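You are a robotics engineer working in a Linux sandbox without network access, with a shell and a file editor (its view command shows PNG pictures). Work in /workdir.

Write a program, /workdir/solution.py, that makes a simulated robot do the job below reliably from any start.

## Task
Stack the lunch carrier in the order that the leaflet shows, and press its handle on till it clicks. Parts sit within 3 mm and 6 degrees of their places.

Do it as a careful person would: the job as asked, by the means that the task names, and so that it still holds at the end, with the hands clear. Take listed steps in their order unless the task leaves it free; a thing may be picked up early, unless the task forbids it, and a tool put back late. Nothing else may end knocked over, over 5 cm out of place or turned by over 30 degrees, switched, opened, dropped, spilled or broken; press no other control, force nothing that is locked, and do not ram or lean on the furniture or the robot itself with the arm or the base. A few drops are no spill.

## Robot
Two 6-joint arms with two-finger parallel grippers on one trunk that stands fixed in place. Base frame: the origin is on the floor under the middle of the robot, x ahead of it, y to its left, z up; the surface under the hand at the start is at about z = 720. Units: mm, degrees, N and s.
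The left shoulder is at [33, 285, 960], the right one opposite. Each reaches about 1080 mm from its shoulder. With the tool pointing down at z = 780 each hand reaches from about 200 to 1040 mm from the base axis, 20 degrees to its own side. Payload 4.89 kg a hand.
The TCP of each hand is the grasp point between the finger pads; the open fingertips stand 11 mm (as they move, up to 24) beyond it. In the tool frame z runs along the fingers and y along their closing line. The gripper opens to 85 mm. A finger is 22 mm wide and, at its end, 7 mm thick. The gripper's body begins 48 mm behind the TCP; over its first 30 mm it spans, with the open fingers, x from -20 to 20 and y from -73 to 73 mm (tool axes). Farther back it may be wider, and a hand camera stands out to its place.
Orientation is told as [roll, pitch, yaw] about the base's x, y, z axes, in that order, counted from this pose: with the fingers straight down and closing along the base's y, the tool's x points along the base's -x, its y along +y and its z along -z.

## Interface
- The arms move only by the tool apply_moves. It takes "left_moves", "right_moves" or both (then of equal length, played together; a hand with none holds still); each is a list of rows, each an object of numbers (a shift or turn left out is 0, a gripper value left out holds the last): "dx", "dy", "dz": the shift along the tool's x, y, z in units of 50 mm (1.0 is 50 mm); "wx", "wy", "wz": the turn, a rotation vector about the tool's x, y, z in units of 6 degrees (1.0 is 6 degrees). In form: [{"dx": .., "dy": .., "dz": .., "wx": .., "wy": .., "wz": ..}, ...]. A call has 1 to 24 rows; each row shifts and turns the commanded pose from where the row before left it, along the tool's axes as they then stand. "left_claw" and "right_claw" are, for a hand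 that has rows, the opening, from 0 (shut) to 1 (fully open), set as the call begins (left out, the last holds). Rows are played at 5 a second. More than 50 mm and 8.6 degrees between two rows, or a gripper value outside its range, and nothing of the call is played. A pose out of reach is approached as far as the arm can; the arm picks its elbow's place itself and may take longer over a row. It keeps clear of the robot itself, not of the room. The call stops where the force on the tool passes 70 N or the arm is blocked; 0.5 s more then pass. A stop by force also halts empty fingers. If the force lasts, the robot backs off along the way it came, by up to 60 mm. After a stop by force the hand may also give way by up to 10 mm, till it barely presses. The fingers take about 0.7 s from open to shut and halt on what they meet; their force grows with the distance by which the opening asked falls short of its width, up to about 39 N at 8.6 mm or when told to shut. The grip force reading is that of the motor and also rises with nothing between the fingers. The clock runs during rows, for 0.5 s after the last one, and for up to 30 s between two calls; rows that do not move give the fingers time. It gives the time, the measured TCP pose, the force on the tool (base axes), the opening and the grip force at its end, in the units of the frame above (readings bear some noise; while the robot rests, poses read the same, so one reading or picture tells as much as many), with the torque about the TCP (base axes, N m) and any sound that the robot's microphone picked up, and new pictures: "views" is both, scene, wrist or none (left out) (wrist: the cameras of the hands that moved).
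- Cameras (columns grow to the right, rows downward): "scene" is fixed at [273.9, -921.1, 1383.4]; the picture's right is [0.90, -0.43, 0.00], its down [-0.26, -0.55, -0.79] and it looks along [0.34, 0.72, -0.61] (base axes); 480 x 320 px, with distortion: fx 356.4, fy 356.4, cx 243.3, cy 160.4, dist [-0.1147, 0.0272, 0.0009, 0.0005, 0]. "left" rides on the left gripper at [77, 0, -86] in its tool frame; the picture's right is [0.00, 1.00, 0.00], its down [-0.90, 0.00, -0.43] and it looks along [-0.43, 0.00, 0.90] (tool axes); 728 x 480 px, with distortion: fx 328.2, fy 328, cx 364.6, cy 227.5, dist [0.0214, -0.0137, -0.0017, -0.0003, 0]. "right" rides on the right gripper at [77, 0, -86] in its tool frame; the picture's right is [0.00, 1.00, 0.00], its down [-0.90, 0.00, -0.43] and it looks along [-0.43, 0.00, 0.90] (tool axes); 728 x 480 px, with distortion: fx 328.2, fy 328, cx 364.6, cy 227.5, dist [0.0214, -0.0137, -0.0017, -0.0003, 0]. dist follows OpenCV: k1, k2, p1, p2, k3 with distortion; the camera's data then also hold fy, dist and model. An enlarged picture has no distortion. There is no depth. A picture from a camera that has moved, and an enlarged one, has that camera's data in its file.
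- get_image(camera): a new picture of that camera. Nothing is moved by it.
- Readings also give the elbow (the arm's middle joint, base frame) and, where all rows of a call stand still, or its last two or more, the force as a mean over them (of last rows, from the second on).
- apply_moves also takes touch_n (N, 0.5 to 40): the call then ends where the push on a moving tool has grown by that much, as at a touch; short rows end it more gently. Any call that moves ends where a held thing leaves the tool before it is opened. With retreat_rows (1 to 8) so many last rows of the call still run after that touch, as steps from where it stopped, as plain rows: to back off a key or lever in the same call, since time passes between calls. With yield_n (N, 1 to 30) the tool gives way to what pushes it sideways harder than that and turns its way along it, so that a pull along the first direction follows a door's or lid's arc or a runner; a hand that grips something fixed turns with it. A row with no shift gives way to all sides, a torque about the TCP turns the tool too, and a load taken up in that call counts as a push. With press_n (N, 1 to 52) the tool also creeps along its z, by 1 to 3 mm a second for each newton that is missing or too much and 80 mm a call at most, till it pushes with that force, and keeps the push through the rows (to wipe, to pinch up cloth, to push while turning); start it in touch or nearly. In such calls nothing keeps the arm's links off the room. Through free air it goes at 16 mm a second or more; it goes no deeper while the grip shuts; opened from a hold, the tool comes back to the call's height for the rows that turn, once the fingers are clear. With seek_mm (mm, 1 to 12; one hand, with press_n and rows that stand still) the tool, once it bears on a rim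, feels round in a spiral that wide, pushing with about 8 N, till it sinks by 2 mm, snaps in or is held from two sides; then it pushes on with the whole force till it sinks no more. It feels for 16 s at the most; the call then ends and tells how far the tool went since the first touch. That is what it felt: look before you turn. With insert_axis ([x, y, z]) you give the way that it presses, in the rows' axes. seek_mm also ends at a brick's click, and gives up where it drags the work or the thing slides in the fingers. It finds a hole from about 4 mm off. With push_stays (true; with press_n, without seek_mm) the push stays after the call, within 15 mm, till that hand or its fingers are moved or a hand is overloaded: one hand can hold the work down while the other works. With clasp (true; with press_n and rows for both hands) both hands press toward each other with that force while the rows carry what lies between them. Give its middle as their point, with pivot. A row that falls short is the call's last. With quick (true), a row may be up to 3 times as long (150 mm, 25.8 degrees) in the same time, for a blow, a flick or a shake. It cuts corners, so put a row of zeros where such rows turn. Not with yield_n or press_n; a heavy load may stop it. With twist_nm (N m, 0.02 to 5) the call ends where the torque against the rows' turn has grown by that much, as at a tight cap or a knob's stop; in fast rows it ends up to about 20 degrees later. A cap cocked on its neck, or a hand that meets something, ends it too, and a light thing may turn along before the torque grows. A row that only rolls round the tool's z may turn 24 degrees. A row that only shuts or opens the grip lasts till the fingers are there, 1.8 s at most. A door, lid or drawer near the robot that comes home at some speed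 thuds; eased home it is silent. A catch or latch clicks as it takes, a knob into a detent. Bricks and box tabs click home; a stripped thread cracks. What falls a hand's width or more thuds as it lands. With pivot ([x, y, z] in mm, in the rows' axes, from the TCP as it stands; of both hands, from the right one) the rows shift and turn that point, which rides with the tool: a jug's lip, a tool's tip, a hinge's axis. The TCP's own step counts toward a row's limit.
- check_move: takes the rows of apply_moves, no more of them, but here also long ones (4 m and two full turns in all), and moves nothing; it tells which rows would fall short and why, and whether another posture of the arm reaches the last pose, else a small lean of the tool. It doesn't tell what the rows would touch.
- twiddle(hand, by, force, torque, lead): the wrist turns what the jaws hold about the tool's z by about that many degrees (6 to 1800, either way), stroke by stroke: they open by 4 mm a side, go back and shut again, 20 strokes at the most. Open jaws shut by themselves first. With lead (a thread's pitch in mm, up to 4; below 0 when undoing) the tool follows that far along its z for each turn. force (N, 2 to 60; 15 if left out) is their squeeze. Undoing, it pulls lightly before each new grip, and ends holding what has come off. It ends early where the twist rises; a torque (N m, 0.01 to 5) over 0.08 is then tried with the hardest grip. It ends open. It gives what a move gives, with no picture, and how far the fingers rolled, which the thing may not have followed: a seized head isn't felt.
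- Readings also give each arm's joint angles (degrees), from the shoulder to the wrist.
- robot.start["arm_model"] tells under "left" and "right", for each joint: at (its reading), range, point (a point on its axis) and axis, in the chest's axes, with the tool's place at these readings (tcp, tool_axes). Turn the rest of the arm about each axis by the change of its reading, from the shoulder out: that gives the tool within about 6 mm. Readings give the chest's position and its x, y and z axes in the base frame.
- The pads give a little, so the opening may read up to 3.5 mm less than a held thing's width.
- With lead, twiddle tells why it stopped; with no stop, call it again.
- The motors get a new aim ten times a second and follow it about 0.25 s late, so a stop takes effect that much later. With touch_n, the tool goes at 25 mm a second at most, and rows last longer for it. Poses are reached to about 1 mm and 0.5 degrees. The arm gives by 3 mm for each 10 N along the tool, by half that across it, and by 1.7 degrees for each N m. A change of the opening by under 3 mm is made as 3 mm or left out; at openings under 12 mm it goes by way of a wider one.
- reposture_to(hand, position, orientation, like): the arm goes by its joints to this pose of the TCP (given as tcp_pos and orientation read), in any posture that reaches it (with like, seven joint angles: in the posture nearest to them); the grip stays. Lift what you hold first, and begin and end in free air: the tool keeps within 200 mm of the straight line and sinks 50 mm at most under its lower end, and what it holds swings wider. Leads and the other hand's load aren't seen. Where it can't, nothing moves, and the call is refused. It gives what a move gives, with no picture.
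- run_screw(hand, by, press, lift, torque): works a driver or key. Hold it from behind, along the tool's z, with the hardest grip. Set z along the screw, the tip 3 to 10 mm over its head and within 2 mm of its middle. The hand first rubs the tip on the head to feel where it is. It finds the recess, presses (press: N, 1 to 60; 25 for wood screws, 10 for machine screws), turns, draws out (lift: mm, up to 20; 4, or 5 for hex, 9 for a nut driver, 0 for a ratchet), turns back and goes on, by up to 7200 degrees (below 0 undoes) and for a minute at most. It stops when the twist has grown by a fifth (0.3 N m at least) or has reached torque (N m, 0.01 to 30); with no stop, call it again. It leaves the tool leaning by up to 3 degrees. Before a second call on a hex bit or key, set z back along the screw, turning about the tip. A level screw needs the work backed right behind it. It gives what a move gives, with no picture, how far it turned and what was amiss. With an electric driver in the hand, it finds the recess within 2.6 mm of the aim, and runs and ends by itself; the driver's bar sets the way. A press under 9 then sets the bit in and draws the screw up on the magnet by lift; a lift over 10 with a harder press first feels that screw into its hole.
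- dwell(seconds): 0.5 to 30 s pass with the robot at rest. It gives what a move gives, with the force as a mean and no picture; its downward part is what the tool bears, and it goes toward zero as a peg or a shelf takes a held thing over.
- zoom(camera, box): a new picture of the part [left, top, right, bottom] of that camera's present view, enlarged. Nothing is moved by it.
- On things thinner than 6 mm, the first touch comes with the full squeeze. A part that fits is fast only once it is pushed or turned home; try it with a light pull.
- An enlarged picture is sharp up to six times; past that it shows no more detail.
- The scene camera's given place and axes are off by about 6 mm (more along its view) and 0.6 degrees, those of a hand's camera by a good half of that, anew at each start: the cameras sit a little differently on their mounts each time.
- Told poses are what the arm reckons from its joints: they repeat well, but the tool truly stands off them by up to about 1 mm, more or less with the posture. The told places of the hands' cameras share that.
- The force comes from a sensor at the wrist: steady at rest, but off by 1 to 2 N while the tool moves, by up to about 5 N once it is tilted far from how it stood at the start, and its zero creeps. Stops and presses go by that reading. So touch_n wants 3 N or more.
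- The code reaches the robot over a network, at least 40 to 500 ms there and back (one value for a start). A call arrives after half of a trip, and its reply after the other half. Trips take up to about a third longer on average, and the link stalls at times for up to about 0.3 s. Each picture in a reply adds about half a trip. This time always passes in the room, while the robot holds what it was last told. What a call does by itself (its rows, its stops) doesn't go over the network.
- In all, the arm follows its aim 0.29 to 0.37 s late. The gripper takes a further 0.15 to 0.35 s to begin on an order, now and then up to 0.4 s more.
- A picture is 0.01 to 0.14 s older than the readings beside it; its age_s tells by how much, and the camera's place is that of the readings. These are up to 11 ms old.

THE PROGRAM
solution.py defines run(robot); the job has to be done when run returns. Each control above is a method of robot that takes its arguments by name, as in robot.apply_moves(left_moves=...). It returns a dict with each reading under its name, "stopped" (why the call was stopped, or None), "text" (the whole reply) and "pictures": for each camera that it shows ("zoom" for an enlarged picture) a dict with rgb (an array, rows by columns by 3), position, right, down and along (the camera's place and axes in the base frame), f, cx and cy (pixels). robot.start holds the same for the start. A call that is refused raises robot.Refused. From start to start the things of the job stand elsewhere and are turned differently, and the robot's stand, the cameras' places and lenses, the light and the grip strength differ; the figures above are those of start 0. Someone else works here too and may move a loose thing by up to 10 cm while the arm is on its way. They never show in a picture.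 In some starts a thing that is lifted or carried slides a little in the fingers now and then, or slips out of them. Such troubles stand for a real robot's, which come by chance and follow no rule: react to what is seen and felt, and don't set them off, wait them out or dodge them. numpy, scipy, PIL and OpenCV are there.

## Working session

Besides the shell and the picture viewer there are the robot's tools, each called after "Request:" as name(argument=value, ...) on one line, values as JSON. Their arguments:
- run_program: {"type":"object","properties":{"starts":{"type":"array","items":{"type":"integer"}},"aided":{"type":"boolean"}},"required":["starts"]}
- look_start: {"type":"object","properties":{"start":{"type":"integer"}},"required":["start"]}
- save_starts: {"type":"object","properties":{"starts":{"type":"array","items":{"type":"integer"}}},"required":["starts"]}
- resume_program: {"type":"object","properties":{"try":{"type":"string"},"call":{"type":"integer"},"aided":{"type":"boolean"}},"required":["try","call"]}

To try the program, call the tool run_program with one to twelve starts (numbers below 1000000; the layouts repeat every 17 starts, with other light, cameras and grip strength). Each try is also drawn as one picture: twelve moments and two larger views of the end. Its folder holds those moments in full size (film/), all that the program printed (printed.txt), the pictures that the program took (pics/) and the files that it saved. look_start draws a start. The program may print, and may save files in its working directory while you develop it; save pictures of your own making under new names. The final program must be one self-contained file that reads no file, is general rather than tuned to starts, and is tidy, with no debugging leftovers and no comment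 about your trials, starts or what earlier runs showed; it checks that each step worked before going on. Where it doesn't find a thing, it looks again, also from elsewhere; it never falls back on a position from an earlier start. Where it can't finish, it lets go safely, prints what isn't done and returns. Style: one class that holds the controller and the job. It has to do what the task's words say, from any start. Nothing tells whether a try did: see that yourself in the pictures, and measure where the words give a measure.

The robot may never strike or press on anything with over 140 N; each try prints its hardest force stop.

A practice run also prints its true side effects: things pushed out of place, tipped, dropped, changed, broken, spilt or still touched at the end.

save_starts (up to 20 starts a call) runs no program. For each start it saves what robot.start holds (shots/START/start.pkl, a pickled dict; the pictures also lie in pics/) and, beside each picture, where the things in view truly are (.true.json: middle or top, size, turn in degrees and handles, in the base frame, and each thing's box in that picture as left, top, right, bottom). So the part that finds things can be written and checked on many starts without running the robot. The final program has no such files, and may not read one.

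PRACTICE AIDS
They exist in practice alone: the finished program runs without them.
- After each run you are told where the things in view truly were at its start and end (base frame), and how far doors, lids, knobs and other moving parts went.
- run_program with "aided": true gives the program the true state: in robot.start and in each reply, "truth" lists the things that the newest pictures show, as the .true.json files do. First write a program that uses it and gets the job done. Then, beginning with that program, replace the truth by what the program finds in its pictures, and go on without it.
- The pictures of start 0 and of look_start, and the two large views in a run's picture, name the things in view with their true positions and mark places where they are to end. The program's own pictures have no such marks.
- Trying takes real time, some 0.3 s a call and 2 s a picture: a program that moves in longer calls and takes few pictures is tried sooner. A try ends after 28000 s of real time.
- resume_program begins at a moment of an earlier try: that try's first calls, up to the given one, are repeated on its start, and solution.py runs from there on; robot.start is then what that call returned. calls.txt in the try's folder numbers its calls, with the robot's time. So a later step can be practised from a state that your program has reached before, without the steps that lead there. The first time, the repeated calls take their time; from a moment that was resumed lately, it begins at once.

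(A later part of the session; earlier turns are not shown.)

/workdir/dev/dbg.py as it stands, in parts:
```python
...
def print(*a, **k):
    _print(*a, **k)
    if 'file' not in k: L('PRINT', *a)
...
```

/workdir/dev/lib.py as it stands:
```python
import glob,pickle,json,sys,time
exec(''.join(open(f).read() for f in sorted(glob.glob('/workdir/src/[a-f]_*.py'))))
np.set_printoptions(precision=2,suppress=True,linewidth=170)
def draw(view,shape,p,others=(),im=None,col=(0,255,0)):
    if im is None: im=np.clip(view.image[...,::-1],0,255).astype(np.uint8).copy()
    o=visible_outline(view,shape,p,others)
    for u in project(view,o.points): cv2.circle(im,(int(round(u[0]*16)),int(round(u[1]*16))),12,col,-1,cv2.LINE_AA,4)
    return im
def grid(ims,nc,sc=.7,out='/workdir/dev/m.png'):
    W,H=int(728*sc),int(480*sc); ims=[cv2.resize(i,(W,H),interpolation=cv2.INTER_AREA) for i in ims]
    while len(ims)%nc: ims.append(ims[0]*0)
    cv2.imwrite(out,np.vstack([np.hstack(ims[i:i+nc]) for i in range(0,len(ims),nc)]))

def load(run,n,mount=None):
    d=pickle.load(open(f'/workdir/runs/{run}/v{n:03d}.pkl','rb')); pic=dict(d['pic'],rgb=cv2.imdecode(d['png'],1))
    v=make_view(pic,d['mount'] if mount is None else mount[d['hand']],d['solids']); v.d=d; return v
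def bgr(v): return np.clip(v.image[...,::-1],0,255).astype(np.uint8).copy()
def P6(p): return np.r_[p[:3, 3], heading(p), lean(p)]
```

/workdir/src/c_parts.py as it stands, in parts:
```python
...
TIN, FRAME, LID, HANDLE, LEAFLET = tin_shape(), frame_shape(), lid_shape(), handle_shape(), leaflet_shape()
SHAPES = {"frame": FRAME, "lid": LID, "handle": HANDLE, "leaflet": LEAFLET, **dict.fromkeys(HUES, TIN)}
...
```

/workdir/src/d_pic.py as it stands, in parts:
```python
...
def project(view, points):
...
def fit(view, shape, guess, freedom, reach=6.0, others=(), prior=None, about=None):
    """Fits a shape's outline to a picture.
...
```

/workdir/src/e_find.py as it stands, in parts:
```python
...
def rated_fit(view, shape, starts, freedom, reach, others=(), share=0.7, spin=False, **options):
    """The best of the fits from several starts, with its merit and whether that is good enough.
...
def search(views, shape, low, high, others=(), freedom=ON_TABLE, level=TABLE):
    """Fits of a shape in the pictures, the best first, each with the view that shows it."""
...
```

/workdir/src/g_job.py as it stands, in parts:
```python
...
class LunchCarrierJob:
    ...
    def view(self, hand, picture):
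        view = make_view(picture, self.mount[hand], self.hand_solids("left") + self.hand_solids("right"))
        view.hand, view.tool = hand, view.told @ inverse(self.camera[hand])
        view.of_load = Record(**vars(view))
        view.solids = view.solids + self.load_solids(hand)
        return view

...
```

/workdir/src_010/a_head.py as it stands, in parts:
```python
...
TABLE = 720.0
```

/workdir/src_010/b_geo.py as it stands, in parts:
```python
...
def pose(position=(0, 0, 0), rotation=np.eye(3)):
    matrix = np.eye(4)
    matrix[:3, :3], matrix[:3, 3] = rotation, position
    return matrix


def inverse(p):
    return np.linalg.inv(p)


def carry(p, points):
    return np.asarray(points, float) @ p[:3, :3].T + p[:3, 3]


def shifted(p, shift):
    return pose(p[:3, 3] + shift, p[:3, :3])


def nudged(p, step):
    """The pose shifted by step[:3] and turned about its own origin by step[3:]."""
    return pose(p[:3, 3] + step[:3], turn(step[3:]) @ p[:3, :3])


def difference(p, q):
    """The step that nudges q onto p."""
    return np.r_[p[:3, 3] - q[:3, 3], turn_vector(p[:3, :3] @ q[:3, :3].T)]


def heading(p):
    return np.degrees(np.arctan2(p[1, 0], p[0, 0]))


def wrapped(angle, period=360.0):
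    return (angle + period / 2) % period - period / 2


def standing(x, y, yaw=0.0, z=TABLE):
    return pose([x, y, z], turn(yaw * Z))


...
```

View /workdir/runs/015_start29/film.png

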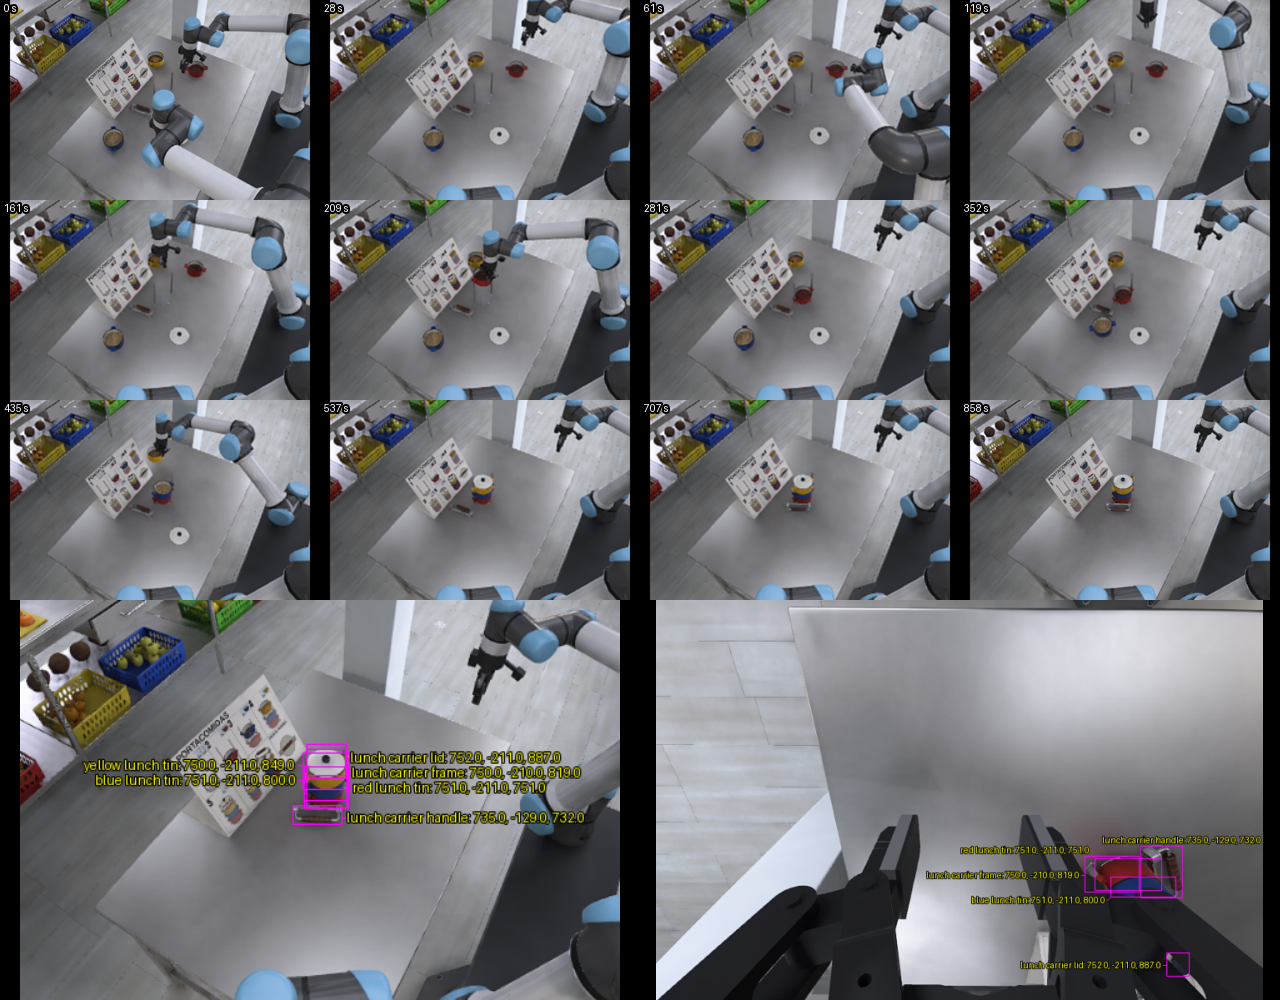

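```bash
cd /workdir && cat dev/q4.py; grep -n "over_frame" src/*.py; awk '/by line_up hover/{n++} n>=6' runs/015_start28/log.txt | grep -v "^VIEW\|put_on/settle\|n=3 " | head -90 | cut -c1-190
```

```text
import glob,pickle,sys,time
exec(''.join(open(f).read() for f in sorted(glob.glob('/workdir/src/[a-z]_*.py'))))
np.set_printoptions(precision=1,suppress=True,linewidth=170)
st=pickle.load(open('/workdir/shots/3/start.pkl','rb'))
job=LunchCarrierJob(Record(start=st)); rng=np.random.default_rng(0)
name=sys.argv[1]; lying=len(sys.argv)>2
job.stacked={n:pose((3.5+49*i)*Z) for i,n in enumerate(['red','blue','yellow','lid'][:4 if name=='handle' else 3 if name=='lid' else 2])}
job.shapes['frame']=carrier_shape(job.stacked); res=[]
for k in range(100):
    job.things={'frame':standing(rng.uniform(720,790),rng.uniform(-330,-150),rng.uniform(-30,30)),'leaflet':standing(935,-165)}
    while True:
        a=rng.uniform(0,2*np.pi); r=rng.uniform(70,150); f=job.things['frame'][:2,3]
        p=standing(f[0]+r*np.cos(a),f[1]+r*np.sin(a),rng.uniform(0,360))@(HANDLE_ON_ITS_SIDE if lying else np.eye(4))
        if distances(carry(p,SHAPES[name].outline[:,:3]),job.solids([name])).min()>6: break
    job.things[name]=p; t=time.time()
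    out=None
    for anyhow,hand in product((False,True),HANDS):
        g=job.best_grip(hand,name,anyhow)
        if g: out=(anyhow,hand,g.cost,g.opening); break
    print(k,'r %.0f a %.0f'%(r,np.degrees(a)),p[:2,3],'yaw %.0f'%heading(p),out,'%.1fs'%(time.time()-t))
src/h_work.py:78:    def over_frame(self, p, within):
src/h_work.py:84:        return max(least, TABLE + HOVER + 10 - place[2, 3]) if self.over_frame(place, 60) else least
src/h_work.py:90:        but = [name, "frame"] if self.over_frame(place, 60) else [name]
src/h_work.py:217:            if self.over_frame(self.tool(hand), 140) and self.tool(hand)[2, 3] < TABLE + HOVER + 60:
src/h_work.py:386:        if not (self.over_frame(self.things[name], 100) and self.is_seated(name)):
    fit measure_load ['handle'] merit 0.82 d [ 2.84 -2.42 -2.46 -0.61 -5.49 -0.08] at [ 697.08 -292.41  933.87  -92.45    5.71]
    fit line_up carrier merit 0.87 d [-0.29  0.45 -0.45 -0.   -0.   -0.18] at [ 692.87 -288.94  719.55   87.27    0.  ]
    straps sup 0.00 n 0 radial 0.00 at [ 692.87 -288.94  719.55   87.27    0.  ]
  t=537.8 r feel_towards/<genexpr>/line n=1 [695.1, -287.1, 989.0] [-5.4, 0.5, -92.4] err 0.4 0.19 F [-0.2, 0.5, -0.5] w 18.4 {'touch_n': 4}  
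    fit measure_load ['handle'] merit 0.78 d [ 1.11  1.62  2.04  4.03 -1.31 -0.26] at [ 749.5  -289.7   931.71  -92.79    4.08]
    fit line_up carrier merit 0.81 d [ 0.31 -0.28 -0.36  0.   -0.   -0.08] at [ 693.18 -289.22  719.64   87.19    0.  ]
    straps sup 0.50 n 45 radial 0.13 at [ 693.19 -289.08  719.64   87.19    0.  ]
  t=543.5 r put_on/line_up/settle n=7 [695.9, -285.0, 987.3] [-6.4, -3.4, -92.3] err 0.2 0.07 F [0.1, 1.3, -0.9] w 18.4   
  t=547.5 r feel_towards/<genexpr>/line n=10 [696.0, -284.7, 965.2] [-6.5, -3.2, -92.1] err 3.0 0.29 F [-0.2, 0.6, -0.8] w 18.4 {'touch_n': 3.5} stopped in row 10 (right hand): the force on 
    fit measure_load ['handle'] merit 0.80 d [ 0.14 -0.08 -0.66 -2.42 -0.28  0.34] at [ 749.22 -292.05  927.71  -92.74    2.15]
    fit line_up carrier merit 0.79 d [ 0.45  0.17 -0.05  0.   -0.   -0.68] at [ 693.64 -288.91  719.95   86.51    0.  ]
    straps sup 0.53 n 55 radial 0.01 at [ 693.64 -288.9   719.95   86.51    0.  ]
  t=554.4 r put_on/line_up/settle n=7 [697.1, -286.8, 988.5] [-6.7, -0.9, -93.2] err 0.7 0.21 F [-0.2, 0.5, -1.3] w 18.4   
  t=558.8 r feel_towards/<genexpr>/line n=10 [696.4, -287.0, 963.9] [-6.9, -0.8, -93.2] err 0.7 0.19 F [-1.5, 1.2, 0.1] w 18.4 {'touch_n': 3.5} stopped in row 10 (right hand): the force on t
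  t=560.2 r install/put_on/line n=4 [697.1, -287.5, 988.2] [-6.7, -0.9, -93.2] err 0.9 0.22 F [-0.2, 0.2, -1.5] w 18.4   
    fit measure_load ['handle'] merit 0.75 d [ 0.02 -1.57 -1.36 -1.48 -0.28  0.16] at [ 750.15 -294.81  927.64  -93.17    1.41]
    fit line_up carrier merit 0.80 d [-0.01 -0.32 -0.17 -0.   -0.   -0.14] at [ 693.63 -289.22  719.83   86.37    0.  ]
    straps sup 0.51 n 50 radial 0.21 at [ 693.64 -289.01  719.83   86.37    0.  ]
  t=566.0 r put_on/line_up/settle n=7 [697.1, -288.7, 989.2] [-7.3, 0.1, -93.6] err 0.8 0.40 F [-0.4, 0.8, -0.7] w 18.4   
  t=569.9 r feel_towards/<genexpr>/line n=10 [697.3, -288.4, 965.3] [-7.3, 0.1, -93.6] err 1.0 0.22 F [-0.3, 0.7, 0.0] w 18.4 {'touch_n': 3.5}  
  t=571.4 r feel_towards/<genexpr>/line n=13 [697.2, -287.8, 963.1] [-7.3, 0.1, -93.6] err 13.4 0.17 F [-0.9, 0.1, 0.1] w 18.4 {'touch_n': 4} stopped in row 5 (right hand): the force on the 
  t=572.9 r install/put_on/line n=4 [697.9, -288.1, 989.5] [-7.3, 0.1, -93.6] err 0.8 0.00 F [-1.0, 0.7, -1.6] w 18.4   
    fit measure_load ['handle'] merit 0.78 d [-0.01 -0.07  0.07 -0.06 -0.02  0.01] at [ 750.11 -295.02  928.37  -93.65    0.42]
    fit line_up carrier merit 0.80 d [ 0.98  0.02 -0.09  0.   -0.    0.06] at [ 694.63 -288.99  719.91   86.43    0.  ]
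    straps sup 0.55 n 47 radial -0.02 at [ 694.62 -289.01  719.91   86.43    0.  ]
  t=578.5 r put_on/line_up/settle n=7 [698.3, -286.2, 989.0] [-7.1, 0.5, -93.6] err 0.9 0.15 F [-0.1, 0.7, -0.9] w 18.4   
  t=582.6 r feel_towards/<genexpr>/line n=10 [698.5, -286.2, 966.6] [-6.9, 0.3, -93.7] err 2.0 0.38 F [-1.1, -0.2, 0.8] w 18.4 {'touch_n': 3.5} stopped in row 10 (right hand): the force on t
    fit measure_load ['handle'] merit 0.76 d [-0.13  1.65  2.08  3.95  0.56 -0.43] at [ 751.15 -290.52  931.16  -94.15    4.27]
    fit line_up carrier merit 0.81 d [-0.11  0.31 -0.15  0.   -0.    0.05] at [ 694.51 -288.7   719.85   86.48    0.  ]
    straps sup 0.54 n 44 radial -0.00 at [ 694.51 -288.7   719.85   86.48    0.  ]
  t=589.5 r put_on/line_up/settle n=7 [697.3, -286.8, 987.4] [-6.7, -3.0, -93.3] err 0.4 0.49 F [0.2, 0.5, -0.8] w 18.4   
  t=593.2 r feel_towards/<genexpr>/line n=10 [697.4, -285.9, 965.7] [-6.8, -2.7, -93.1] err 3.4 0.56 F [0.4, 1.1, -0.1] w 18.4 {'touch_n': 3.5} stopped in row 10 (right hand): the force on t
    fit measure_load ['handle'] merit 0.79 d [ 0.11 -0.12 -0.72 -2.22 -0.2   0.3 ] at [ 750.48 -294.18  928.36  -93.27    1.75]
    fit line_up carrier merit 0.79 d [ 0.35 -0.26 -0.11 -0.   -0.   -0.3 ] at [ 694.86 -288.97  719.89   86.18    0.  ]
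    straps sup 0.52 n 58 radial 0.14 at [ 694.87 -288.83  719.89   86.18    0.  ]
  t=600.3 r put_on/line_up/settle n=7 [698.2, -284.3, 988.1] [-6.7, -1.5, -93.6] err 0.3 0.37 F [0.0, 0.9, -1.3] w 18.4   
  t=603.9 r feel_towards/<genexpr>/line n=10 [698.0, -284.7, 967.8] [-6.7, -1.5, -93.6] err 5.2 0.21 F [-0.7, -0.6, 0.3] w 18.4 {'touch_n': 3.5} stopped in row 9 (right hand): the force on t
PRINT Trouble: the handle does not go on.
  t=606.2 r clear_hands/rise/line n=2 [697.9, -284.8, 1010.3] [-6.7, -1.5, -93.6] err 0.3 0.00 F [-0.4, 0.3, -1.5] w 18.4   
  t=611.9 r clear_hands/set_down/travel n=22 [508.4, -122.4, 822.5] [-6.6, -1.0, -80.3] err 0.3 0.48 F [-0.6, 0.9, -0.3] w 18.4   
    fit measure_load ['handle'] merit 0.80 d [ 0.23  0.38  0.08  0.14 -0.35 -0.03] at [ 507.49 -125.05  770.25  -80.41    0.67]
  t=614.2 r clear_hands/set_down/settle n=2 [508.5, -122.3, 822.3] [-6.9, -1.3, -80.3] err 0.4 0.26 F [-0.9, 0.8, -0.6] w 18.4   
  t=616.6 r feel_towards/<genexpr>/line n=9 [509.0, -122.4, 780.6] [-6.9, -1.3, -80.3] err 0.8 0.26 F [-0.5, 0.1, -0.6] w 18.4 {'touch_n': 6}  
  t=618.9 r feel_towards/<genexpr>/line n=14 [509.4, -122.6, 771.0] [-6.9, -1.3, -80.3] err 10.9 0.26 F [-0.6, 0.5, -0.3] w 18.4 {'touch_n': 3.5} stopped in row 8 (right hand): the force on 
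  t=622.2 r set_down/rise/line n=5 [509.1, -122.2, 841.4] [-6.9, -1.3, -80.3] err 0.6 0.00 F [-0.3, 0.6, -0.1] w 40.0   
  t=626.4 r find/go_to_see/travel n=17 [689.1, -288.9, 1022.1] [0.0, 8.1, 11.7] err 0.9 0.10 F [-0.3, 1.0, -0.5] w 40.0   
    fit confirm carrier merit 0.79 d [-0.74 -0.16  1.32 -0.01 -0.05 -0.12] at [ 694.13 -288.99  721.32   86.06    0.05]
    fit take_stock ['handle'] merit 0.75 d [ 2.54 -1.   -0.43 -0.01  0.01  0.42] at [ 509.79 -126.07  719.57  -80.04    0.02]
  t=630.5 r find/go_to_see/travel n=10 [502.0, -128.0, 1021.8] [0.2, 8.4, 33.1] err 0.8 0.56 F [0.0, 0.2, -0.3] w 40.0   
    fit confirm ['handle'] merit 0.75 d [ 1.2  -0.53 -0.22 -0.01  0.06  0.32] at [ 508.45 -125.6   719.78  -80.14    0.06]
  t=633.8 r take/approach/travel n=12 [508.6, -125.8, 841.1] [0.4, 0.1, 99.7] err 0.5 0.39 F [-0.5, 0.3, 0.5] w 40.0 {'right_claw': 0.47058823529411764}  
    fit confirm ['handle'] merit 0.83 d [ 0.64  1.65 -1.43  0.   -0.   -0.19] at [ 509.09 -123.95  718.57  -80.33    0.  ]
  t=637.1 r feel_towards/<genexpr>/line n=12 [509.8, -124.3, 796.2] [0.4, 0.1, 99.7] err 0.9 0.41 F [-0.8, 0.2, 0.4] w 40.0 {'touch_n': 4}  
    fit confirm ['handle'] merit 0.84 d [ 0.12  0.12 -1.99  0.   -0.   -0.01] at [ 509.21 -123.83  718.01  -80.34    0.  ]
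  t=639.3 r feel_towards/<genexpr>/line n=7 [510.4, -124.0, 771.6] [0.4, 0.1, 99.7] err 1.4 0.41 F [-0.5, 0.9, 0.2] w 40.0 {'touch_n': 4}  
    fit confirm ['handle'] merit 0.86 d [-0.01  0.08 -2.12 -0.03 -0.03 -0.02] at [ 509.19 -123.74  717.88  -80.36    0.04]
  t=642.8 r take/rise/line n=4 [509.7, -124.3, 821.9] [0.4, 0.1, 99.7] err 0.9 0.23 F [0.2, 0.1, -0.7] w 18.9   
  t=649.8 r put_on/hover/travel n=27 [693.9, -289.0, 990.1] [0.3, 0.0, 86.2] err 0.5 0.16 F [-0.6, 0.3, -0.8] w 18.9   
    fit measure_load ['handle'] merit 0.75 d [-1.23  2.69 -0.42  0.74  3.57  0.04] at [ 692.51 -287.34  935.87  -93.88    3.49]
    fit line_up carrier merit 0.84 d [ 0.33  0.34  1.03  0.   -0.    0.02] at [ 694.46 -288.65  721.03   86.07    0.  ]
    straps sup 0.00 n 0 radial 0.00 at [ 694.46 -288.65  721.03   86.07    0.  ]
    fit measure_load ['handle'] merit 0.72 d [-0.16 -0.14  0.08 -0.18  0.01 -0.23] at [ 638.88 -286.43  932.8   -94.11    0.09]
    fit line_up carrier merit 0.85 d [ 0.19  0.57  0.03  0.   -0.   -0.26] at [ 694.66 -288.08  720.03   85.81    0.  ]
    straps sup 0.56 n 55 radial 0.25 at [ 694.67 -287.83  720.03   85.81    0.  ]
  t=658.1 r put_on/line_up/settle n=7 [692.6, -290.0, 990.7] [-3.2, 0.5, 86.1] err 0.7 0.12 F [-0.9, -0.1, -0.8] w 18.9   
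  t=662.2 r feel_towards/<genexpr>/line n=10 [692.6, -289.4, 967.0] [-3.2, 0.1, 86.1] err 2.2 0.34 F [-0.3, 1.3, -1.1] w 18.9 {'touch_n': 3.5} stopped in row 10 (right hand): the force on th
    fit measure_load ['handle'] merit 0.73 d [ 0.17  0.16 -0.03  0.31 -0.05 -0.07] at [ 639.29 -284.78  933.36  -94.15    0.52]
    fit line_up carrier merit 0.85 d [-0.17 -0.07  0.06 -0.   -0.    0.07] at [ 694.51 -287.9   720.06   85.88    0.  ]
    straps sup 0.57 n 57 radial 0.28 at [ 694.53 -287.62  720.06   85.88    0.  ]
  t=668.9 r put_on/line_up/settle n=7 [692.1, -289.8, 990.8] [-3.3, 0.8, 86.2] err 0.9 0.17 F [-0.3, 0.5, -0.4] w 18.9   
  t=672.8 r feel_towards/<genexpr>/line n=9 [691.9, -289.2, 967.8] [-3.4, 0.6, 86.1] err 2.6 0.23 F [0.1, 1.3, 1.5] w 18.9 {'touch_n': 3.5} stopped in row 9 (right hand): the force on the to
    fit measure_load ['handle'] merit 0.71 d [-0.24  0.09  0.07  0.06  0.33  0.06] at [ 638.42 -285.68  932.18  -94.1     0.12]
    fit line_up carrier merit 0.87 d [ 0.02 -0.24  0.04  0.   -0.   -0.03] at [ 694.54 -287.86  720.04   85.85    0.  ]
    straps sup 0.53 n 55 radial 0.31 at [ 694.56 -287.55  720.04   85.85    0.  ]
  t=679.5 r put_on/line_up/settle n=7 [692.3, -290.8, 989.5] [-3.3, 0.8, 86.2] err 0.5 0.22 F [-0.3, 0.0, -0.8] w 18.9   
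  t=683.4 r feel_towards/<genexpr>/line n=10 [692.3, -292.0, 969.2] [-3.4, 0.7, 86.2] err 4.2 0.09 F [0.3, -0.5, 1.3] w 18.9 {'touch_n': 3.5} stopped in row 10 (right hand): the force on the
    fit measure_load ['handle'] merit 0.81 d [-2.45  0.22  0.54  0.41  3.55 -0.04] at [ 636.77 -287.24  933.03  -94.14    3.69]
    fit line_up carrier merit 0.86 d [-0.11 -0.27  0.12  0.   -0.   -0.03] at [ 694.45 -287.83  720.12   85.82    0.  ]
    straps sup 0.58 n 54 radial 0.29 at [ 694.47 -287.54  720.12   85.82    0.  ]
  t=690.2 r put_on/line_up/settle n=7 [691.4, -287.1, 988.7] [-7.2, 1.1, 86.1] err 1.1 0.24 F [-0.3, 0.7, -0.1] w 18.4   
  t=694.1 r feel_towards/<genexpr>/line n=10 [691.5, -287.1, 964.6] [-7.2, 1.1, 86.1] err 0.5 0.14 F [0.1, 0.4, -0.3] w 18.4 {'touch_n': 3.5}  
  t=696.8 r feel_towards/<genexpr>/line n=12 [692.1, -287.4, 956.3] [-7.2, 1.0, 86.1] err 5.7 0.07 F [-0.6, 0.0, 1.1] w 18.4 {'touch_n': 4} stopped in row 11 (right hand): the force on the t
  t=700.1 r put_on/rise/line n=4 [692.1, -287.4, 1011.3] [-7.3, 1.0, 86.1] err 0.3 0.10 F [0.1, 0.1, -0.8] w 40.0   
  t=703.5 r is_seated/go_to_see/travel n=13 [710.0, -283.6, 1103.3] [-0.1, 8.1, 11.8] err 0.5 0.14 F [-0.6, 0.4, -0.4] w 40.0   
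    fit is_seated ['handle'] merit 0.81 d [-0.3  -1.81  0.4  -0.52  0.1   0.45] at [ 694.18 -289.35  904.4    86.27    0.53]
  t=707.0 r press_home/approach/travel n=13 [694.0, -287.7, 1025.1] [0.2, 0.2, 85.6] err 0.5 0.36 F [0.1, 0.1, 0.1] w 40.0 {'right_claw': 0.47058823529411764}  
    fit confirm ['handle'] merit 0.85 d [-0.34 -0.75 -0.01  0.01  0.01  0.24] at [ 694.13 -288.28  903.99   86.06    0.01]
  t=709.7 r feel_towards/<genexpr>/line n=9 [694.0, -288.2, 990.0] [0.2, 0.2, 86.0] err 0.2 0.29 F [0.1, 0.5, 0.8] w 40.0 {'touch_n': 4}  
    fit confirm ['handle'] merit 0.86 d [-0.07  0.62 -0.21  0.02  0.01 -0.  ] at [ 694.06 -287.66  903.78   86.06    0.04]
  t=714.5 r feel_towards/<genexpr>/line n=15 [694.4, -288.4, 978.9] [0.2, 0.2, 86.0] err 10.2 0.30 F [-0.7, -0.1, 1.7] w 0.0 {'touch_n': 4} stopped in row 11 (right hand): the force on the t
```

```bash
cd /workdir && cat > dev/q11.py <<'E'
exec(open('/workdir/dev/lib.py').read())
import re
for run in sys.argv[1:]:
    L=open(f'/workdir/runs/{run}/log.txt').read().splitlines()
    for i,l in enumerate(L):
        m=re.match(r'VIEW (\d+) \w+ t=\S+ by line_up (\w+)',l)
        if not m or "['handle']" not in L[i+1]: continue
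        v=load(run,int(m[1])); R=v.d['tool'][:3,:3]
        f=lambda s: np.array(re.search(r'at \[(.*?)\]',s)[1].split(),float)
        h,c=f(L[i+1]),f(L[i+3]) if 'straps' in L[i+3] else f(L[i+2])
        T={t['name'].split()[-1]:t for t in v.d['truth']}
        if 'handle' not in T or 'frame' not in T: continue
        # next view holds the offset just measured
        try: off=load(run,int(m[1])+1).d['load'][v.d['hand']][1]
        except Exception: off=None
        p=v.d['tool']@off if off is not None else standing(h[0],h[1],h[3],h[2])
        eh=(carry(p,24.7*Z)-T['handle']['centre'])@R; ef=(c[:3]+99*Z-T['frame']['centre'])@R
        res=[x for x in L[i+4:i+9] if 'feel_towards' in x]
        z=res[-1].split('[')[1].split(']')[0].split(',')[2] if res and m[2]=='put_on' else ''
        print(run,m[1],m[2][:3],'merit',L[i+1].split()[4],'handle err',np.round(eh,1),'frame err',np.round(ef[:2],1),'rel',np.round(eh[:2]-ef[:2],1),'yaw err %.1f %.1f'%(wrapped(h[3]-T['handle']['yaw'],180),wrapped(c[3]-T['frame']['yaw'],180)),'lean %.1f'%h[4],T['handle']['tilt'],'up',np.round(np.degrees(p[:3,2]@R[:,:2] - np.array([0,0,1])@R[:,:2]),1),'->',z)
E
python3 dev/q11.py 015_start28 015_start33 015_start26 015_start25 015_start30 015_start31 015_start32 015_start34 015_start35 015_start36 013_start20 | cut -c5-
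```

```text
start28 82 hov merit 0.82 handle err [-1.7 -1.3  3.7] frame err [-0.9  0.9] rel [-0.8 -2.2] yaw err -0.4 0.3 lean 5.7 7 up [ 0.5 -5.7] -> 
start28 83 put merit 0.78 handle err [-2.1 -0.9  1.4] frame err [-1.   1.3] rel [-1.  -2.2] yaw err -0.8 0.2 lean 4.1 1 up [-3.9 -1. ] ->  965.2
start28 84 put merit 0.80 handle err [-0.6 -1.6  1.8] frame err [-0.8  1.7] rel [ 0.2 -3.3] yaw err 0.3 0.5 lean 2.1 3 up [ 2.1 -0.3] ->  963.9
start28 85 put merit 0.75 handle err [-1.4 -0.4  3.4] frame err [-0.9  1.7] rel [-0.5 -2.1] yaw err -0.2 0.4 lean 1.4 1 up [ 1.4 -0.4] ->  963.1
start28 86 put merit 0.78 handle err [-2.2 -0.5  4. ] frame err [-0.9  1.7] rel [-1.3 -2.1] yaw err 0.3 0.4 lean 0.4 1 up [0.4 0.1] ->  966.6
start28 87 put merit 0.76 handle err [-2.1 -1.3  1. ] frame err [-0.6  1.6] rel [-1.5 -2.8] yaw err -0.2 0.5 lean 4.3 1 up [-4.2  0.8] ->  965.7
start28 88 put merit 0.79 handle err [-1.  -1.5  1.8] frame err [-0.7  1.9] rel [-0.3 -3.4] yaw err -0.3 0.2 lean 1.8 3 up [ 1.7 -0.4] ->  967.8
start28 95 hov merit 0.75 handle err [-2.4 -1.1  3.4] frame err [ 0.6 -1.5] rel [-2.9  0.4] yaw err 0.1 0.1 lean 3.5 3 up [ 0.6 -3.5] -> 
start28 96 put merit 0.72 handle err [-2.  -0.7  3.5] frame err [-0.3 -1.7] rel [-1.7  0.9] yaw err -0.1 -0.2 lean 0.1 0 up [-0.1  0. ] ->  967.0
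start28 97 put merit 0.73 handle err [-2.1 -1.1  2.8] frame err [-0.5 -1.5] rel [-1.7  0.4] yaw err -0.2 -0.1 lean 0.5 0 up [0.5 0. ] ->  967.8
start28 98 put merit 0.71 handle err [-2.4 -1.4  3.2] frame err [-0.6 -1.5] rel [-1.9  0.1] yaw err -0.1 -0.2 lean 0.1 0 up [-0.1 -0.1] ->  969.2
start28 99 put merit 0.81 handle err [-0.8  0.5  3.2] frame err [-0.6 -1.4] rel [-0.2  1.9] yaw err -0.1 -0.2 lean 3.7 3 up [-0.  0.] ->  956.3
start33 65 hov merit 0.76 handle err [-1.2  0.6  4.1] frame err [ 2.2 -0.2] rel [-3.4  0.8] yaw err 0.1 0.0 lean 2.5 1 up [ 1.7 -1.8] -> 
start33 66 put merit 0.69 handle err [-1.1  1.1  3.8] frame err [ 1.2 -1.3] rel [-2.3  2.3] yaw err 0.1 0.3 lean 0.1 1 up [0.1 0. ] ->  966.0
start33 67 put merit 0.70 handle err [-0.7  1.   2.9] frame err [ 1.1 -1.4] rel [-1.8  2.5] yaw err 0.3 0.3 lean 0.5 1 up [-0.2  0.6] ->  967.5
start33 68 put merit 0.74 handle err [-0.6  0.8  3.7] frame err [ 1.2 -1.4] rel [-1.8  2.2] yaw err 0.2 0.2 lean 1.0 1 up [0. 0.] ->  955.6
start26 56 hov merit 0.74 handle err [-0.7  0.4  1.8] frame err [-0.9 -1.5] rel [0.1 1.9] yaw err -0.0 -0.2 lean 1.9 1 up [-1.2 -1.4] -> 
start26 57 put merit 0.74 handle err [-0.9  0.5  1.8] frame err [-1.5 -0.4] rel [0.6 0.9] yaw err -0.3 -0.1 lean 0.3 1 up [-0.2  0. ] ->  964.7
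start26 58 put merit 0.73 handle err [-1.7 -0.4  1.9] frame err [-1.8 -0.4] rel [ 0.1 -0.1] yaw err -0.2 -0.1 lean 0.0 1 up [-0. -0.] ->  956.6
start25 63 hov merit 0.79 handle err [-2.4  0.5  2.9] frame err [0.6 0.7] rel [-3.  -0.2] yaw err 0.1 0.0 lean 1.7 1 up [ 0.2 -1.6] -> 
start25 64 put merit 0.80 handle err [-1.7  1.4  3.5] frame err [-0.6  0.1] rel [-1.   1.2] yaw err -0.1 0.2 lean 2.5 3 up [-0.  0.] ->  955.0
start30 90 hov merit 0.69 handle err [-0.8 -0.9  2.6] frame err [0.9 1.8] rel [-1.7 -2.7] yaw err -0.2 -0.2 lean 5.6 6 up [-1.2 -5.7] -> 
start30 91 put merit 0.66 handle err [-2.7  0.5  3.3] frame err [-1.1 -0.1] rel [-1.6  0.6] yaw err -0.2 -0.1 lean 1.3 1 up [0. 0.] ->  955.1
start31 56 hov merit 0.72 handle err [-0.4  2.2  2.4] frame err [0.8 1.3] rel [-1.2  0.9] yaw err -0.3 -1.2 lean 1.1 1 up [ 0.1 -1. ] -> 
start31 57 put merit 0.69 handle err [-1.2  1.2  3. ] frame err [-0.2  2.1] rel [-1.  -0.9] yaw err -0.3 -1.2 lean 0.3 0 up [-0. -0.] ->  955.1
start32 61 hov merit 0.68 handle err [-1.3 -0.1  3. ] frame err [ 2.1 -0.1] rel [-3.4  0. ] yaw err 0.3 0.6 lean 0.6 0 up [0.6 0.1] -> 
start32 62 put merit 0.72 handle err [ 1.  -0.8  1.7] frame err [ 0.3 -0.5] rel [ 0.8 -0.3] yaw err -0.3 0.3 lean 1.7 1 up [0. 0.] ->  956.7
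start34 58 hov merit 0.69 handle err [-0.3 -0.6  2.5] frame err [1.1 0.8] rel [-1.4 -1.4] yaw err 0.5 -0.7 lean 0.6 0 up [0.3 0.6] -> 
start34 59 put merit 0.63 handle err [0.8 0.1 1.7] frame err [0.7 0.9] rel [ 0.2 -0.8] yaw err 0.5 -0.7 lean 1.7 1 up [0. 0.] ->  956.8
start35 61 hov merit 0.68 handle err [0.6 0.7 2.2] frame err [0.4 0.8] rel [ 0.2 -0.1] yaw err 0.1 1.3 lean 1.3 1 up [-1.2  0.5] -> 
start35 62 put merit 0.80 handle err [-0.7 -1.4  3.3] frame err [ 0.5 -0.3] rel [-1.3 -1.1] yaw err -0.5 1.1 lean 3.0 3 up [0. 0.] ->  956.3
start36 88 hov merit 0.70 handle err [-1.5 -0.2  1.8] frame err [-0.6 -1. ] rel [-1.   0.8] yaw err 0.2 -1.2 lean 1.5 1 up [-0.8 -1.3] -> 
start36 89 put merit 0.69 handle err [-1.  -0.3  1.9] frame err [-0.7 -0.7] rel [-0.3  0.4] yaw err -0.1 -1.5 lean 0.8 1 up [0. 0.] ->  956.0
start20 65 hov merit 0.78 handle err [-1.6 -3.   2.5] frame err [ 1.  -3.4] rel [-2.6  0.4] yaw err 0.5 -0.2 lean 2.2 2 up [-1.3 -1.9] -> 
start20 66 put merit 0.75 handle err [-2.4 -2.4  5.1] frame err [-0.3 -3. ] rel [-2.1  0.6] yaw err -0.1 -0.0 lean 1.2 1 up [ 1.2 -0.4] ->  967.9
start20 67 put merit 0.76 handle err [-2.5 -2.2  4.4] frame err [-0.3 -3. ] rel [-2.3  0.7] yaw err -0.2 -0.0 lean 1.0 1 up [ 1.1 -0.2] ->  969.6
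start20 68 put merit 0.76 handle err [-2.8 -2.5  4.4] frame err [-0.1 -3. ] rel [-2.6  0.5] yaw err -0.2 0.0 lean 0.2 2 up [-0.2  0.1] ->  966.7
start20 69 put merit 0.77 handle err [-2.2 -2.7  4.7] frame err [-0.1 -3. ] rel [-2.1  0.4] yaw err 0.3 0.1 lean 0.4 1 up [-0.3  0. ] ->  970.2
start20 70 put merit 0.78 handle err [-0.9 -2.9  4.1] frame err [-0.1 -3. ] rel [-0.8  0. ] yaw err -0.1 0.0 lean 0.3 1 up [0. 0.] ->  957.1
```

```bash
cd /workdir && cat > dev/q12.py <<'E'
import glob,pickle,json,sys,time,re,os
exec(open('/workdir/dev/lib.py').read())
# cache the calibration sightings of each run
def sightings(run):
    f=f'/workdir/runs/{run}/sight.pkl'
    if os.path.exists(f): return pickle.load(open(f,'rb'))
    L=open(f'/workdir/runs/{run}/log.txt').read(); out={'left':[],'right':[]}
    for n,h in re.findall(r'VIEW (\d+) (\w+) t=\S+ by look_at calibrate',L):
        v=load(run,int(n))
        name=min(('red','yellow','blue'),key=lambda k: np.linalg.norm(project(v,carry(v.d['things'][k],50*Z))-v.size/2) if k in v.d['things'] else 1e9)
        g=v.d['things'][name]
        r=rated_fit(v,TIN,[shifted(g,v.camera[:3,:3]@s) for s in product((0,-12,12),repeat=3)],(15,15,15,3,3,5),9.0)
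        T=[t for t in v.d['truth'] if name in t['name']]
        if r.good: out[h].append(Record(pose=r.pose,information=r.information,view=Record(told=v.told,camera=v.camera),truth=T[0] if T else None,tool=v.d['tool']))
    pickle.dump(out,open(f,'wb')); return out
def solve(sightings,table=0.7,floor=(0.25,0.05)):
    first = sightings[0].pose
    weights = [np.linalg.inv(np.linalg.cholesky(np.linalg.inv(s.information + 1e-3 * np.eye(6)) + np.diag([floor[0]] * 3 + [floor[1]] * 3) ** 2)) for s in sightings]
    def errors(x):
        mount, tin = nudged(np.eye(4), x[:6]), standing(x[6], x[7], x[8], TABLE + x[9])
        return [difference(s.view.told @ mount @ inverse(s.view.camera) @ s.pose, tin) for s in sightings]
    def residuals(x):
        return np.r_[np.concatenate([w @ e for w, e in zip(weights, errors(x))]), x[:6] / [3, 3, 8, 0.5, 0.5, 0.5], x[9] / table]
    x = least_squares(residuals, np.r_[np.zeros(6), first[:2, 3], heading(first), 0], loss="soft_l1", f_scale=2).x
    return nudged(np.eye(4), x[:6]), x, np.array(errors(x))
if __name__=='__main__' and sys.argv[0].endswith('q12.py'):
    E={}
    for d in sorted(glob.glob('/workdir/runs/01[35]_*')):
        run=d.split('/')[-1]
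        if run=='013_start22': continue
        S=sightings(run)
        for h in S:
            if len(S[h])!=5: continue
            row=[]
            for k,a in enumerate(((0.7,(.25,.05)),(0.05,(.25,.05)),(0.05,(.5,.15)))):
                m,x,e=solve(S[h],*a); row+=[x[:6],round(x[9],1),round(np.linalg.norm(e[:,:3],axis=1).max(),1)]
                t=S[h][0].truth
                E.setdefault(k,[]).append(np.r_[x[:6],x[6:8]-t['centre'][:2],x[9]])
            print(run,h[0],*row[:6])
    for k in E: print(k,np.mean(E[k],0),np.std(E[k],0))
E
time python3 dev/q12.py | tail -24
```

```text
015_start25 r [ 1.77 -0.22  3.53  0.37 -0.16  0.3 ] -0.6 0.5 [ 1.74 -0.07  3.04  0.35 -0.15  0.28] -0.0 0.6
015_start26 l [ 1.23  2.63  5.89  0.11  0.33 -0.03] -0.9 0.7 [ 1.17  2.97  5.06  0.1   0.35 -0.06] -0.0 0.7
015_start26 r [ 0.12  0.23  3.13  0.26 -0.03 -0.04] -0.4 0.5 [ 0.09  0.32  2.76  0.25 -0.02 -0.06] -0.0 0.5
015_start27 l [ 1.86  0.61  5.9   0.23  0.32 -0.26] -0.9 0.9 [ 1.78  0.94  5.15  0.22  0.34 -0.3 ] -0.0 0.9
015_start27 r [-2.4   3.44  6.18  0.25 -0.04  0.09] -0.6 0.5 [-2.44  3.6   5.64  0.23 -0.03  0.06] -0.0 0.5
015_start28 l [-1.33  4.87 -1.6   0.65  0.3   0.11] -0.5 1.1 [-1.36  5.08 -2.07  0.65  0.31  0.09] -0.0 1.1
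015_start28 r [ 0.02  1.64  1.81  0.18  0.06 -0.13] -0.7 0.6 [-0.02  1.8   1.2   0.16  0.07 -0.15] -0.0 0.6
015_start29 r [-4.11  4.78  9.11  0.39 -0.28 -0.09] -0.3 0.9 [-4.11  4.88  8.86  0.38 -0.28 -0.09] -0.0 0.9
015_start30 l [-1.97 -1.72  2.    0.38 -0.07  0.15] -0.7 0.5 [-2.03 -1.43  1.42  0.38 -0.05  0.12] -0.0 0.6
015_start30 r [-2.25  0.5   9.12  0.11  0.14  0.26] -0.9 0.7 [-2.3   0.71  8.34  0.09  0.16  0.21] -0.0 0.7
015_start31 l [ 0.27  3.45  8.37  0.28 -0.    0.26] -0.8 0.7 [0.19 3.7  7.63 0.27 0.02 0.21] -0.0 0.8
015_start31 r [-0.52  2.55  7.75  0.29  0.27 -0.41] -0.7 0.7 [-0.54  2.78  7.15  0.28  0.28 -0.44] -0.0 0.6
015_start32 l [2.02 2.75 2.86 0.4  0.12 0.  ] -0.7 0.9 [ 1.94  3.01  2.27  0.4   0.14 -0.03] -0.0 0.9
015_start32 r [ 0.48 -1.84  5.68  0.34 -0.17  0.64] -0.5 0.6 [ 0.44 -1.71  5.21  0.32 -0.15  0.62] -0.0 0.6
015_start33 r [ 3.18 -1.07  2.54  0.3  -0.24 -0.08] -0.7 0.6 [ 3.14 -0.94  1.89  0.28 -0.22 -0.12] -0.0 0.6
015_start34 l [-1.51  3.15 -3.48  0.07  0.29  0.58] -0.8 0.8 [-1.32  3.56 -4.11  0.06  0.24  0.66] -0.0 1.0
015_start34 r [ 1.56  1.96  4.43  0.51 -0.12  0.2 ] -0.5 0.7 [ 1.55  2.12  3.99  0.51 -0.11  0.19] -0.0 0.7
015_start35 l [-0.36 -0.35  9.03  0.2   0.08  0.33] -0.7 0.7 [-0.43 -0.15  8.39  0.18  0.1   0.3 ] -0.0 0.7
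015_start35 r [ 0.4   5.51 -2.53  0.41  0.11  0.26] -0.4 0.7 [ 0.38  5.66 -2.9   0.41  0.11  0.24] -0.0 0.7
015_start36 l [-3.82 -2.14 -1.05  0.55 -0.01 -0.2 ] -0.3 0.6 [-3.73 -1.98 -1.31  0.55 -0.03 -0.17] -0.0 0.6
015_start36 r [ 1.11 -1.04  1.98  0.08 -0.38  0.09] -0.7 0.6 [ 1.08 -0.8   1.36  0.08 -0.37  0.06] -0.0 0.6
0 [ 0.13  1.18  3.25  0.26  0.01  0.15 -0.66 -0.38 -0.69] [2.2  2.3  4.65 0.16 0.19 0.26 0.81 1.02 0.28]
1 [ 0.09  1.41  2.65  0.24  0.03  0.12 -0.68 -0.35 -0.01] [2.18 2.3  4.65 0.17 0.19 0.26 0.81 1.02 0.  ]
2 [ 0.22  1.34  2.61  0.23  0.01  0.12 -0.63 -0.34 -0.  ] [2.12 2.2  4.65 0.15 0.18 0.24 0.81 1.01 0.  ]
real	0m37.420s
user	0m36.692s
sys	0m0.997s
```

```bash
cd /workdir && python3 - <<'E'
import json,glob
for f in glob.glob('/workdir/shots/3/pics/*scene*.true.json'):
    d=json.load(open(f))
    for t in (d if isinstance(d,list) else d['things']): print({k:v for k,v in t.items() if k!='box'})
E
cat > dev/q13.py <<'E'
exec(open('/workdir/dev/lib.py').read())
import re
rows={}
for d in sorted(glob.glob('/workdir/runs/015_*')):
    run=d.split('/')[-1]; L=open(d+'/log.txt').read().splitlines()
    for i,l in enumerate(L[:-1]):
        m=re.match(r'VIEW (\d+) (\w+) t=\S+ by (look_at approach|find fetch|find install)',l)
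        k=re.search(r"fit confirm \['(\w+)'\] merit (\S+) d .*? at \[(.*?)\]",L[i+1])
        if not m or not k or float(k[2])<.7: continue
        a=np.array(k[3].split(),float); name=k[1]
        if a[4]>5 or a[2]>725: continue
        v=load(run,int(m[1])); g=standing(a[0],a[1],a[3])
        r=fit(v,SHAPES[name],g,(20,20,20,.1,.1,10),4.0)
        c=carry(r.pose,[0,0,{'red':52,'lid':8,'frame':50,'handle':30}[name]])
        rows.setdefault(name,[]).append((np.linalg.norm(c-v.eye),v.eye[2]-c[2],r.pose[2,3]-720,v.dist.any()))
for n,r in rows.items():
    r=np.array(r,float)
    for lo,hi in ((0,140),(140,170),(170,230),(230,300),(300,400),(400,600)):
      for z in (0,1):
        s=r[(r[:,0]>=lo)&(r[:,0]<hi)&(r[:,3]==z)]
        if len(s): print(n,lo,hi,'whole' if z else 'zoom',len(s),'height %.0f'%s[:,1].mean(),'dz %.2f +- %.2f'%(s[:,2].mean(),s[:,2].std()))
E
time python3 dev/q13.py
```

```text
{'name': 'lunch carrier frame', 'centre': [764.0, -162.0, 819.0], 'size': [144.0, 104.0, 198.0], 'yaw': -115.0, 'tilt': 0, 'foot_top_z': [720.0, 918.0]}
{'name': 'red lunch tin', 'centre': [526.0, -405.0, 747.0], 'size': [151.0, 112.0, 55.0], 'yaw': 113.0, 'tilt': 0, 'foot_top_z': [720.0, 775.0]}
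{'name': 'blue lunch tin', 'centre': [743.0, 266.0, 747.0], 'size': [151.0, 112.0, 55.0], 'yaw': -177.0, 'tilt': 0, 'foot_top_z': [720.0, 775.0]}
{'name': 'yellow lunch tin', 'centre': [744.0, -542.0, 747.0], 'size': [151.0, 112.0, 55.0], 'yaw': 108.0, 'tilt': 0, 'foot_top_z': [720.0, 775.0]}
{'name': 'lunch carrier lid', 'centre': [528.0, -69.0, 736.0], 'size': [112.0, 112.0, 32.0], 'yaw': -97.0, 'tilt': 0, 'foot_top_z': [720.0, 752.0]}
{'name': 'lunch carrier handle', 'centre': [709.0, 5.0, 732.0], 'size': [150.0, 27.0, 50.0], 'yaw': 157.0, 'tilt': 100, 'foot_top_z': [714.0, 749.0]}
frame 300 400 whole 11 height 335 dz -0.76 +- 0.77
red 0 140 zoom 50 height 92 dz -1.96 +- 0.35
red 140 170 zoom 49 height 118 dz -1.83 +- 0.32
red 170 230 zoom 50 height 162 dz -1.62 +- 0.31
red 300 400 whole 46 height 334 dz -1.40 +- 0.57
lid 0 140 zoom 8 height 116 dz -2.09 +- 0.17
lid 140 170 zoom 20 height 136 dz -1.88 +- 0.39
lid 170 230 zoom 15 height 187 dz -1.77 +- 0.18
lid 300 400 whole 8 height 388 dz -6.80 +- 1.37
lid 400 600 whole 5 height 390 dz -6.56 +- 2.53
handle 0 140 zoom 3 height 110 dz -2.42 +- 0.45
handle 140 170 zoom 3 height 135 dz -2.15 +- 0.59
handle 170 230 zoom 3 height 179 dz -2.51 +- 0.92
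handle 300 400 whole 1 height 368 dz -1.11 +- 0.00
real	0m7.871s
user	0m7.611s
sys	0m0.348s
```

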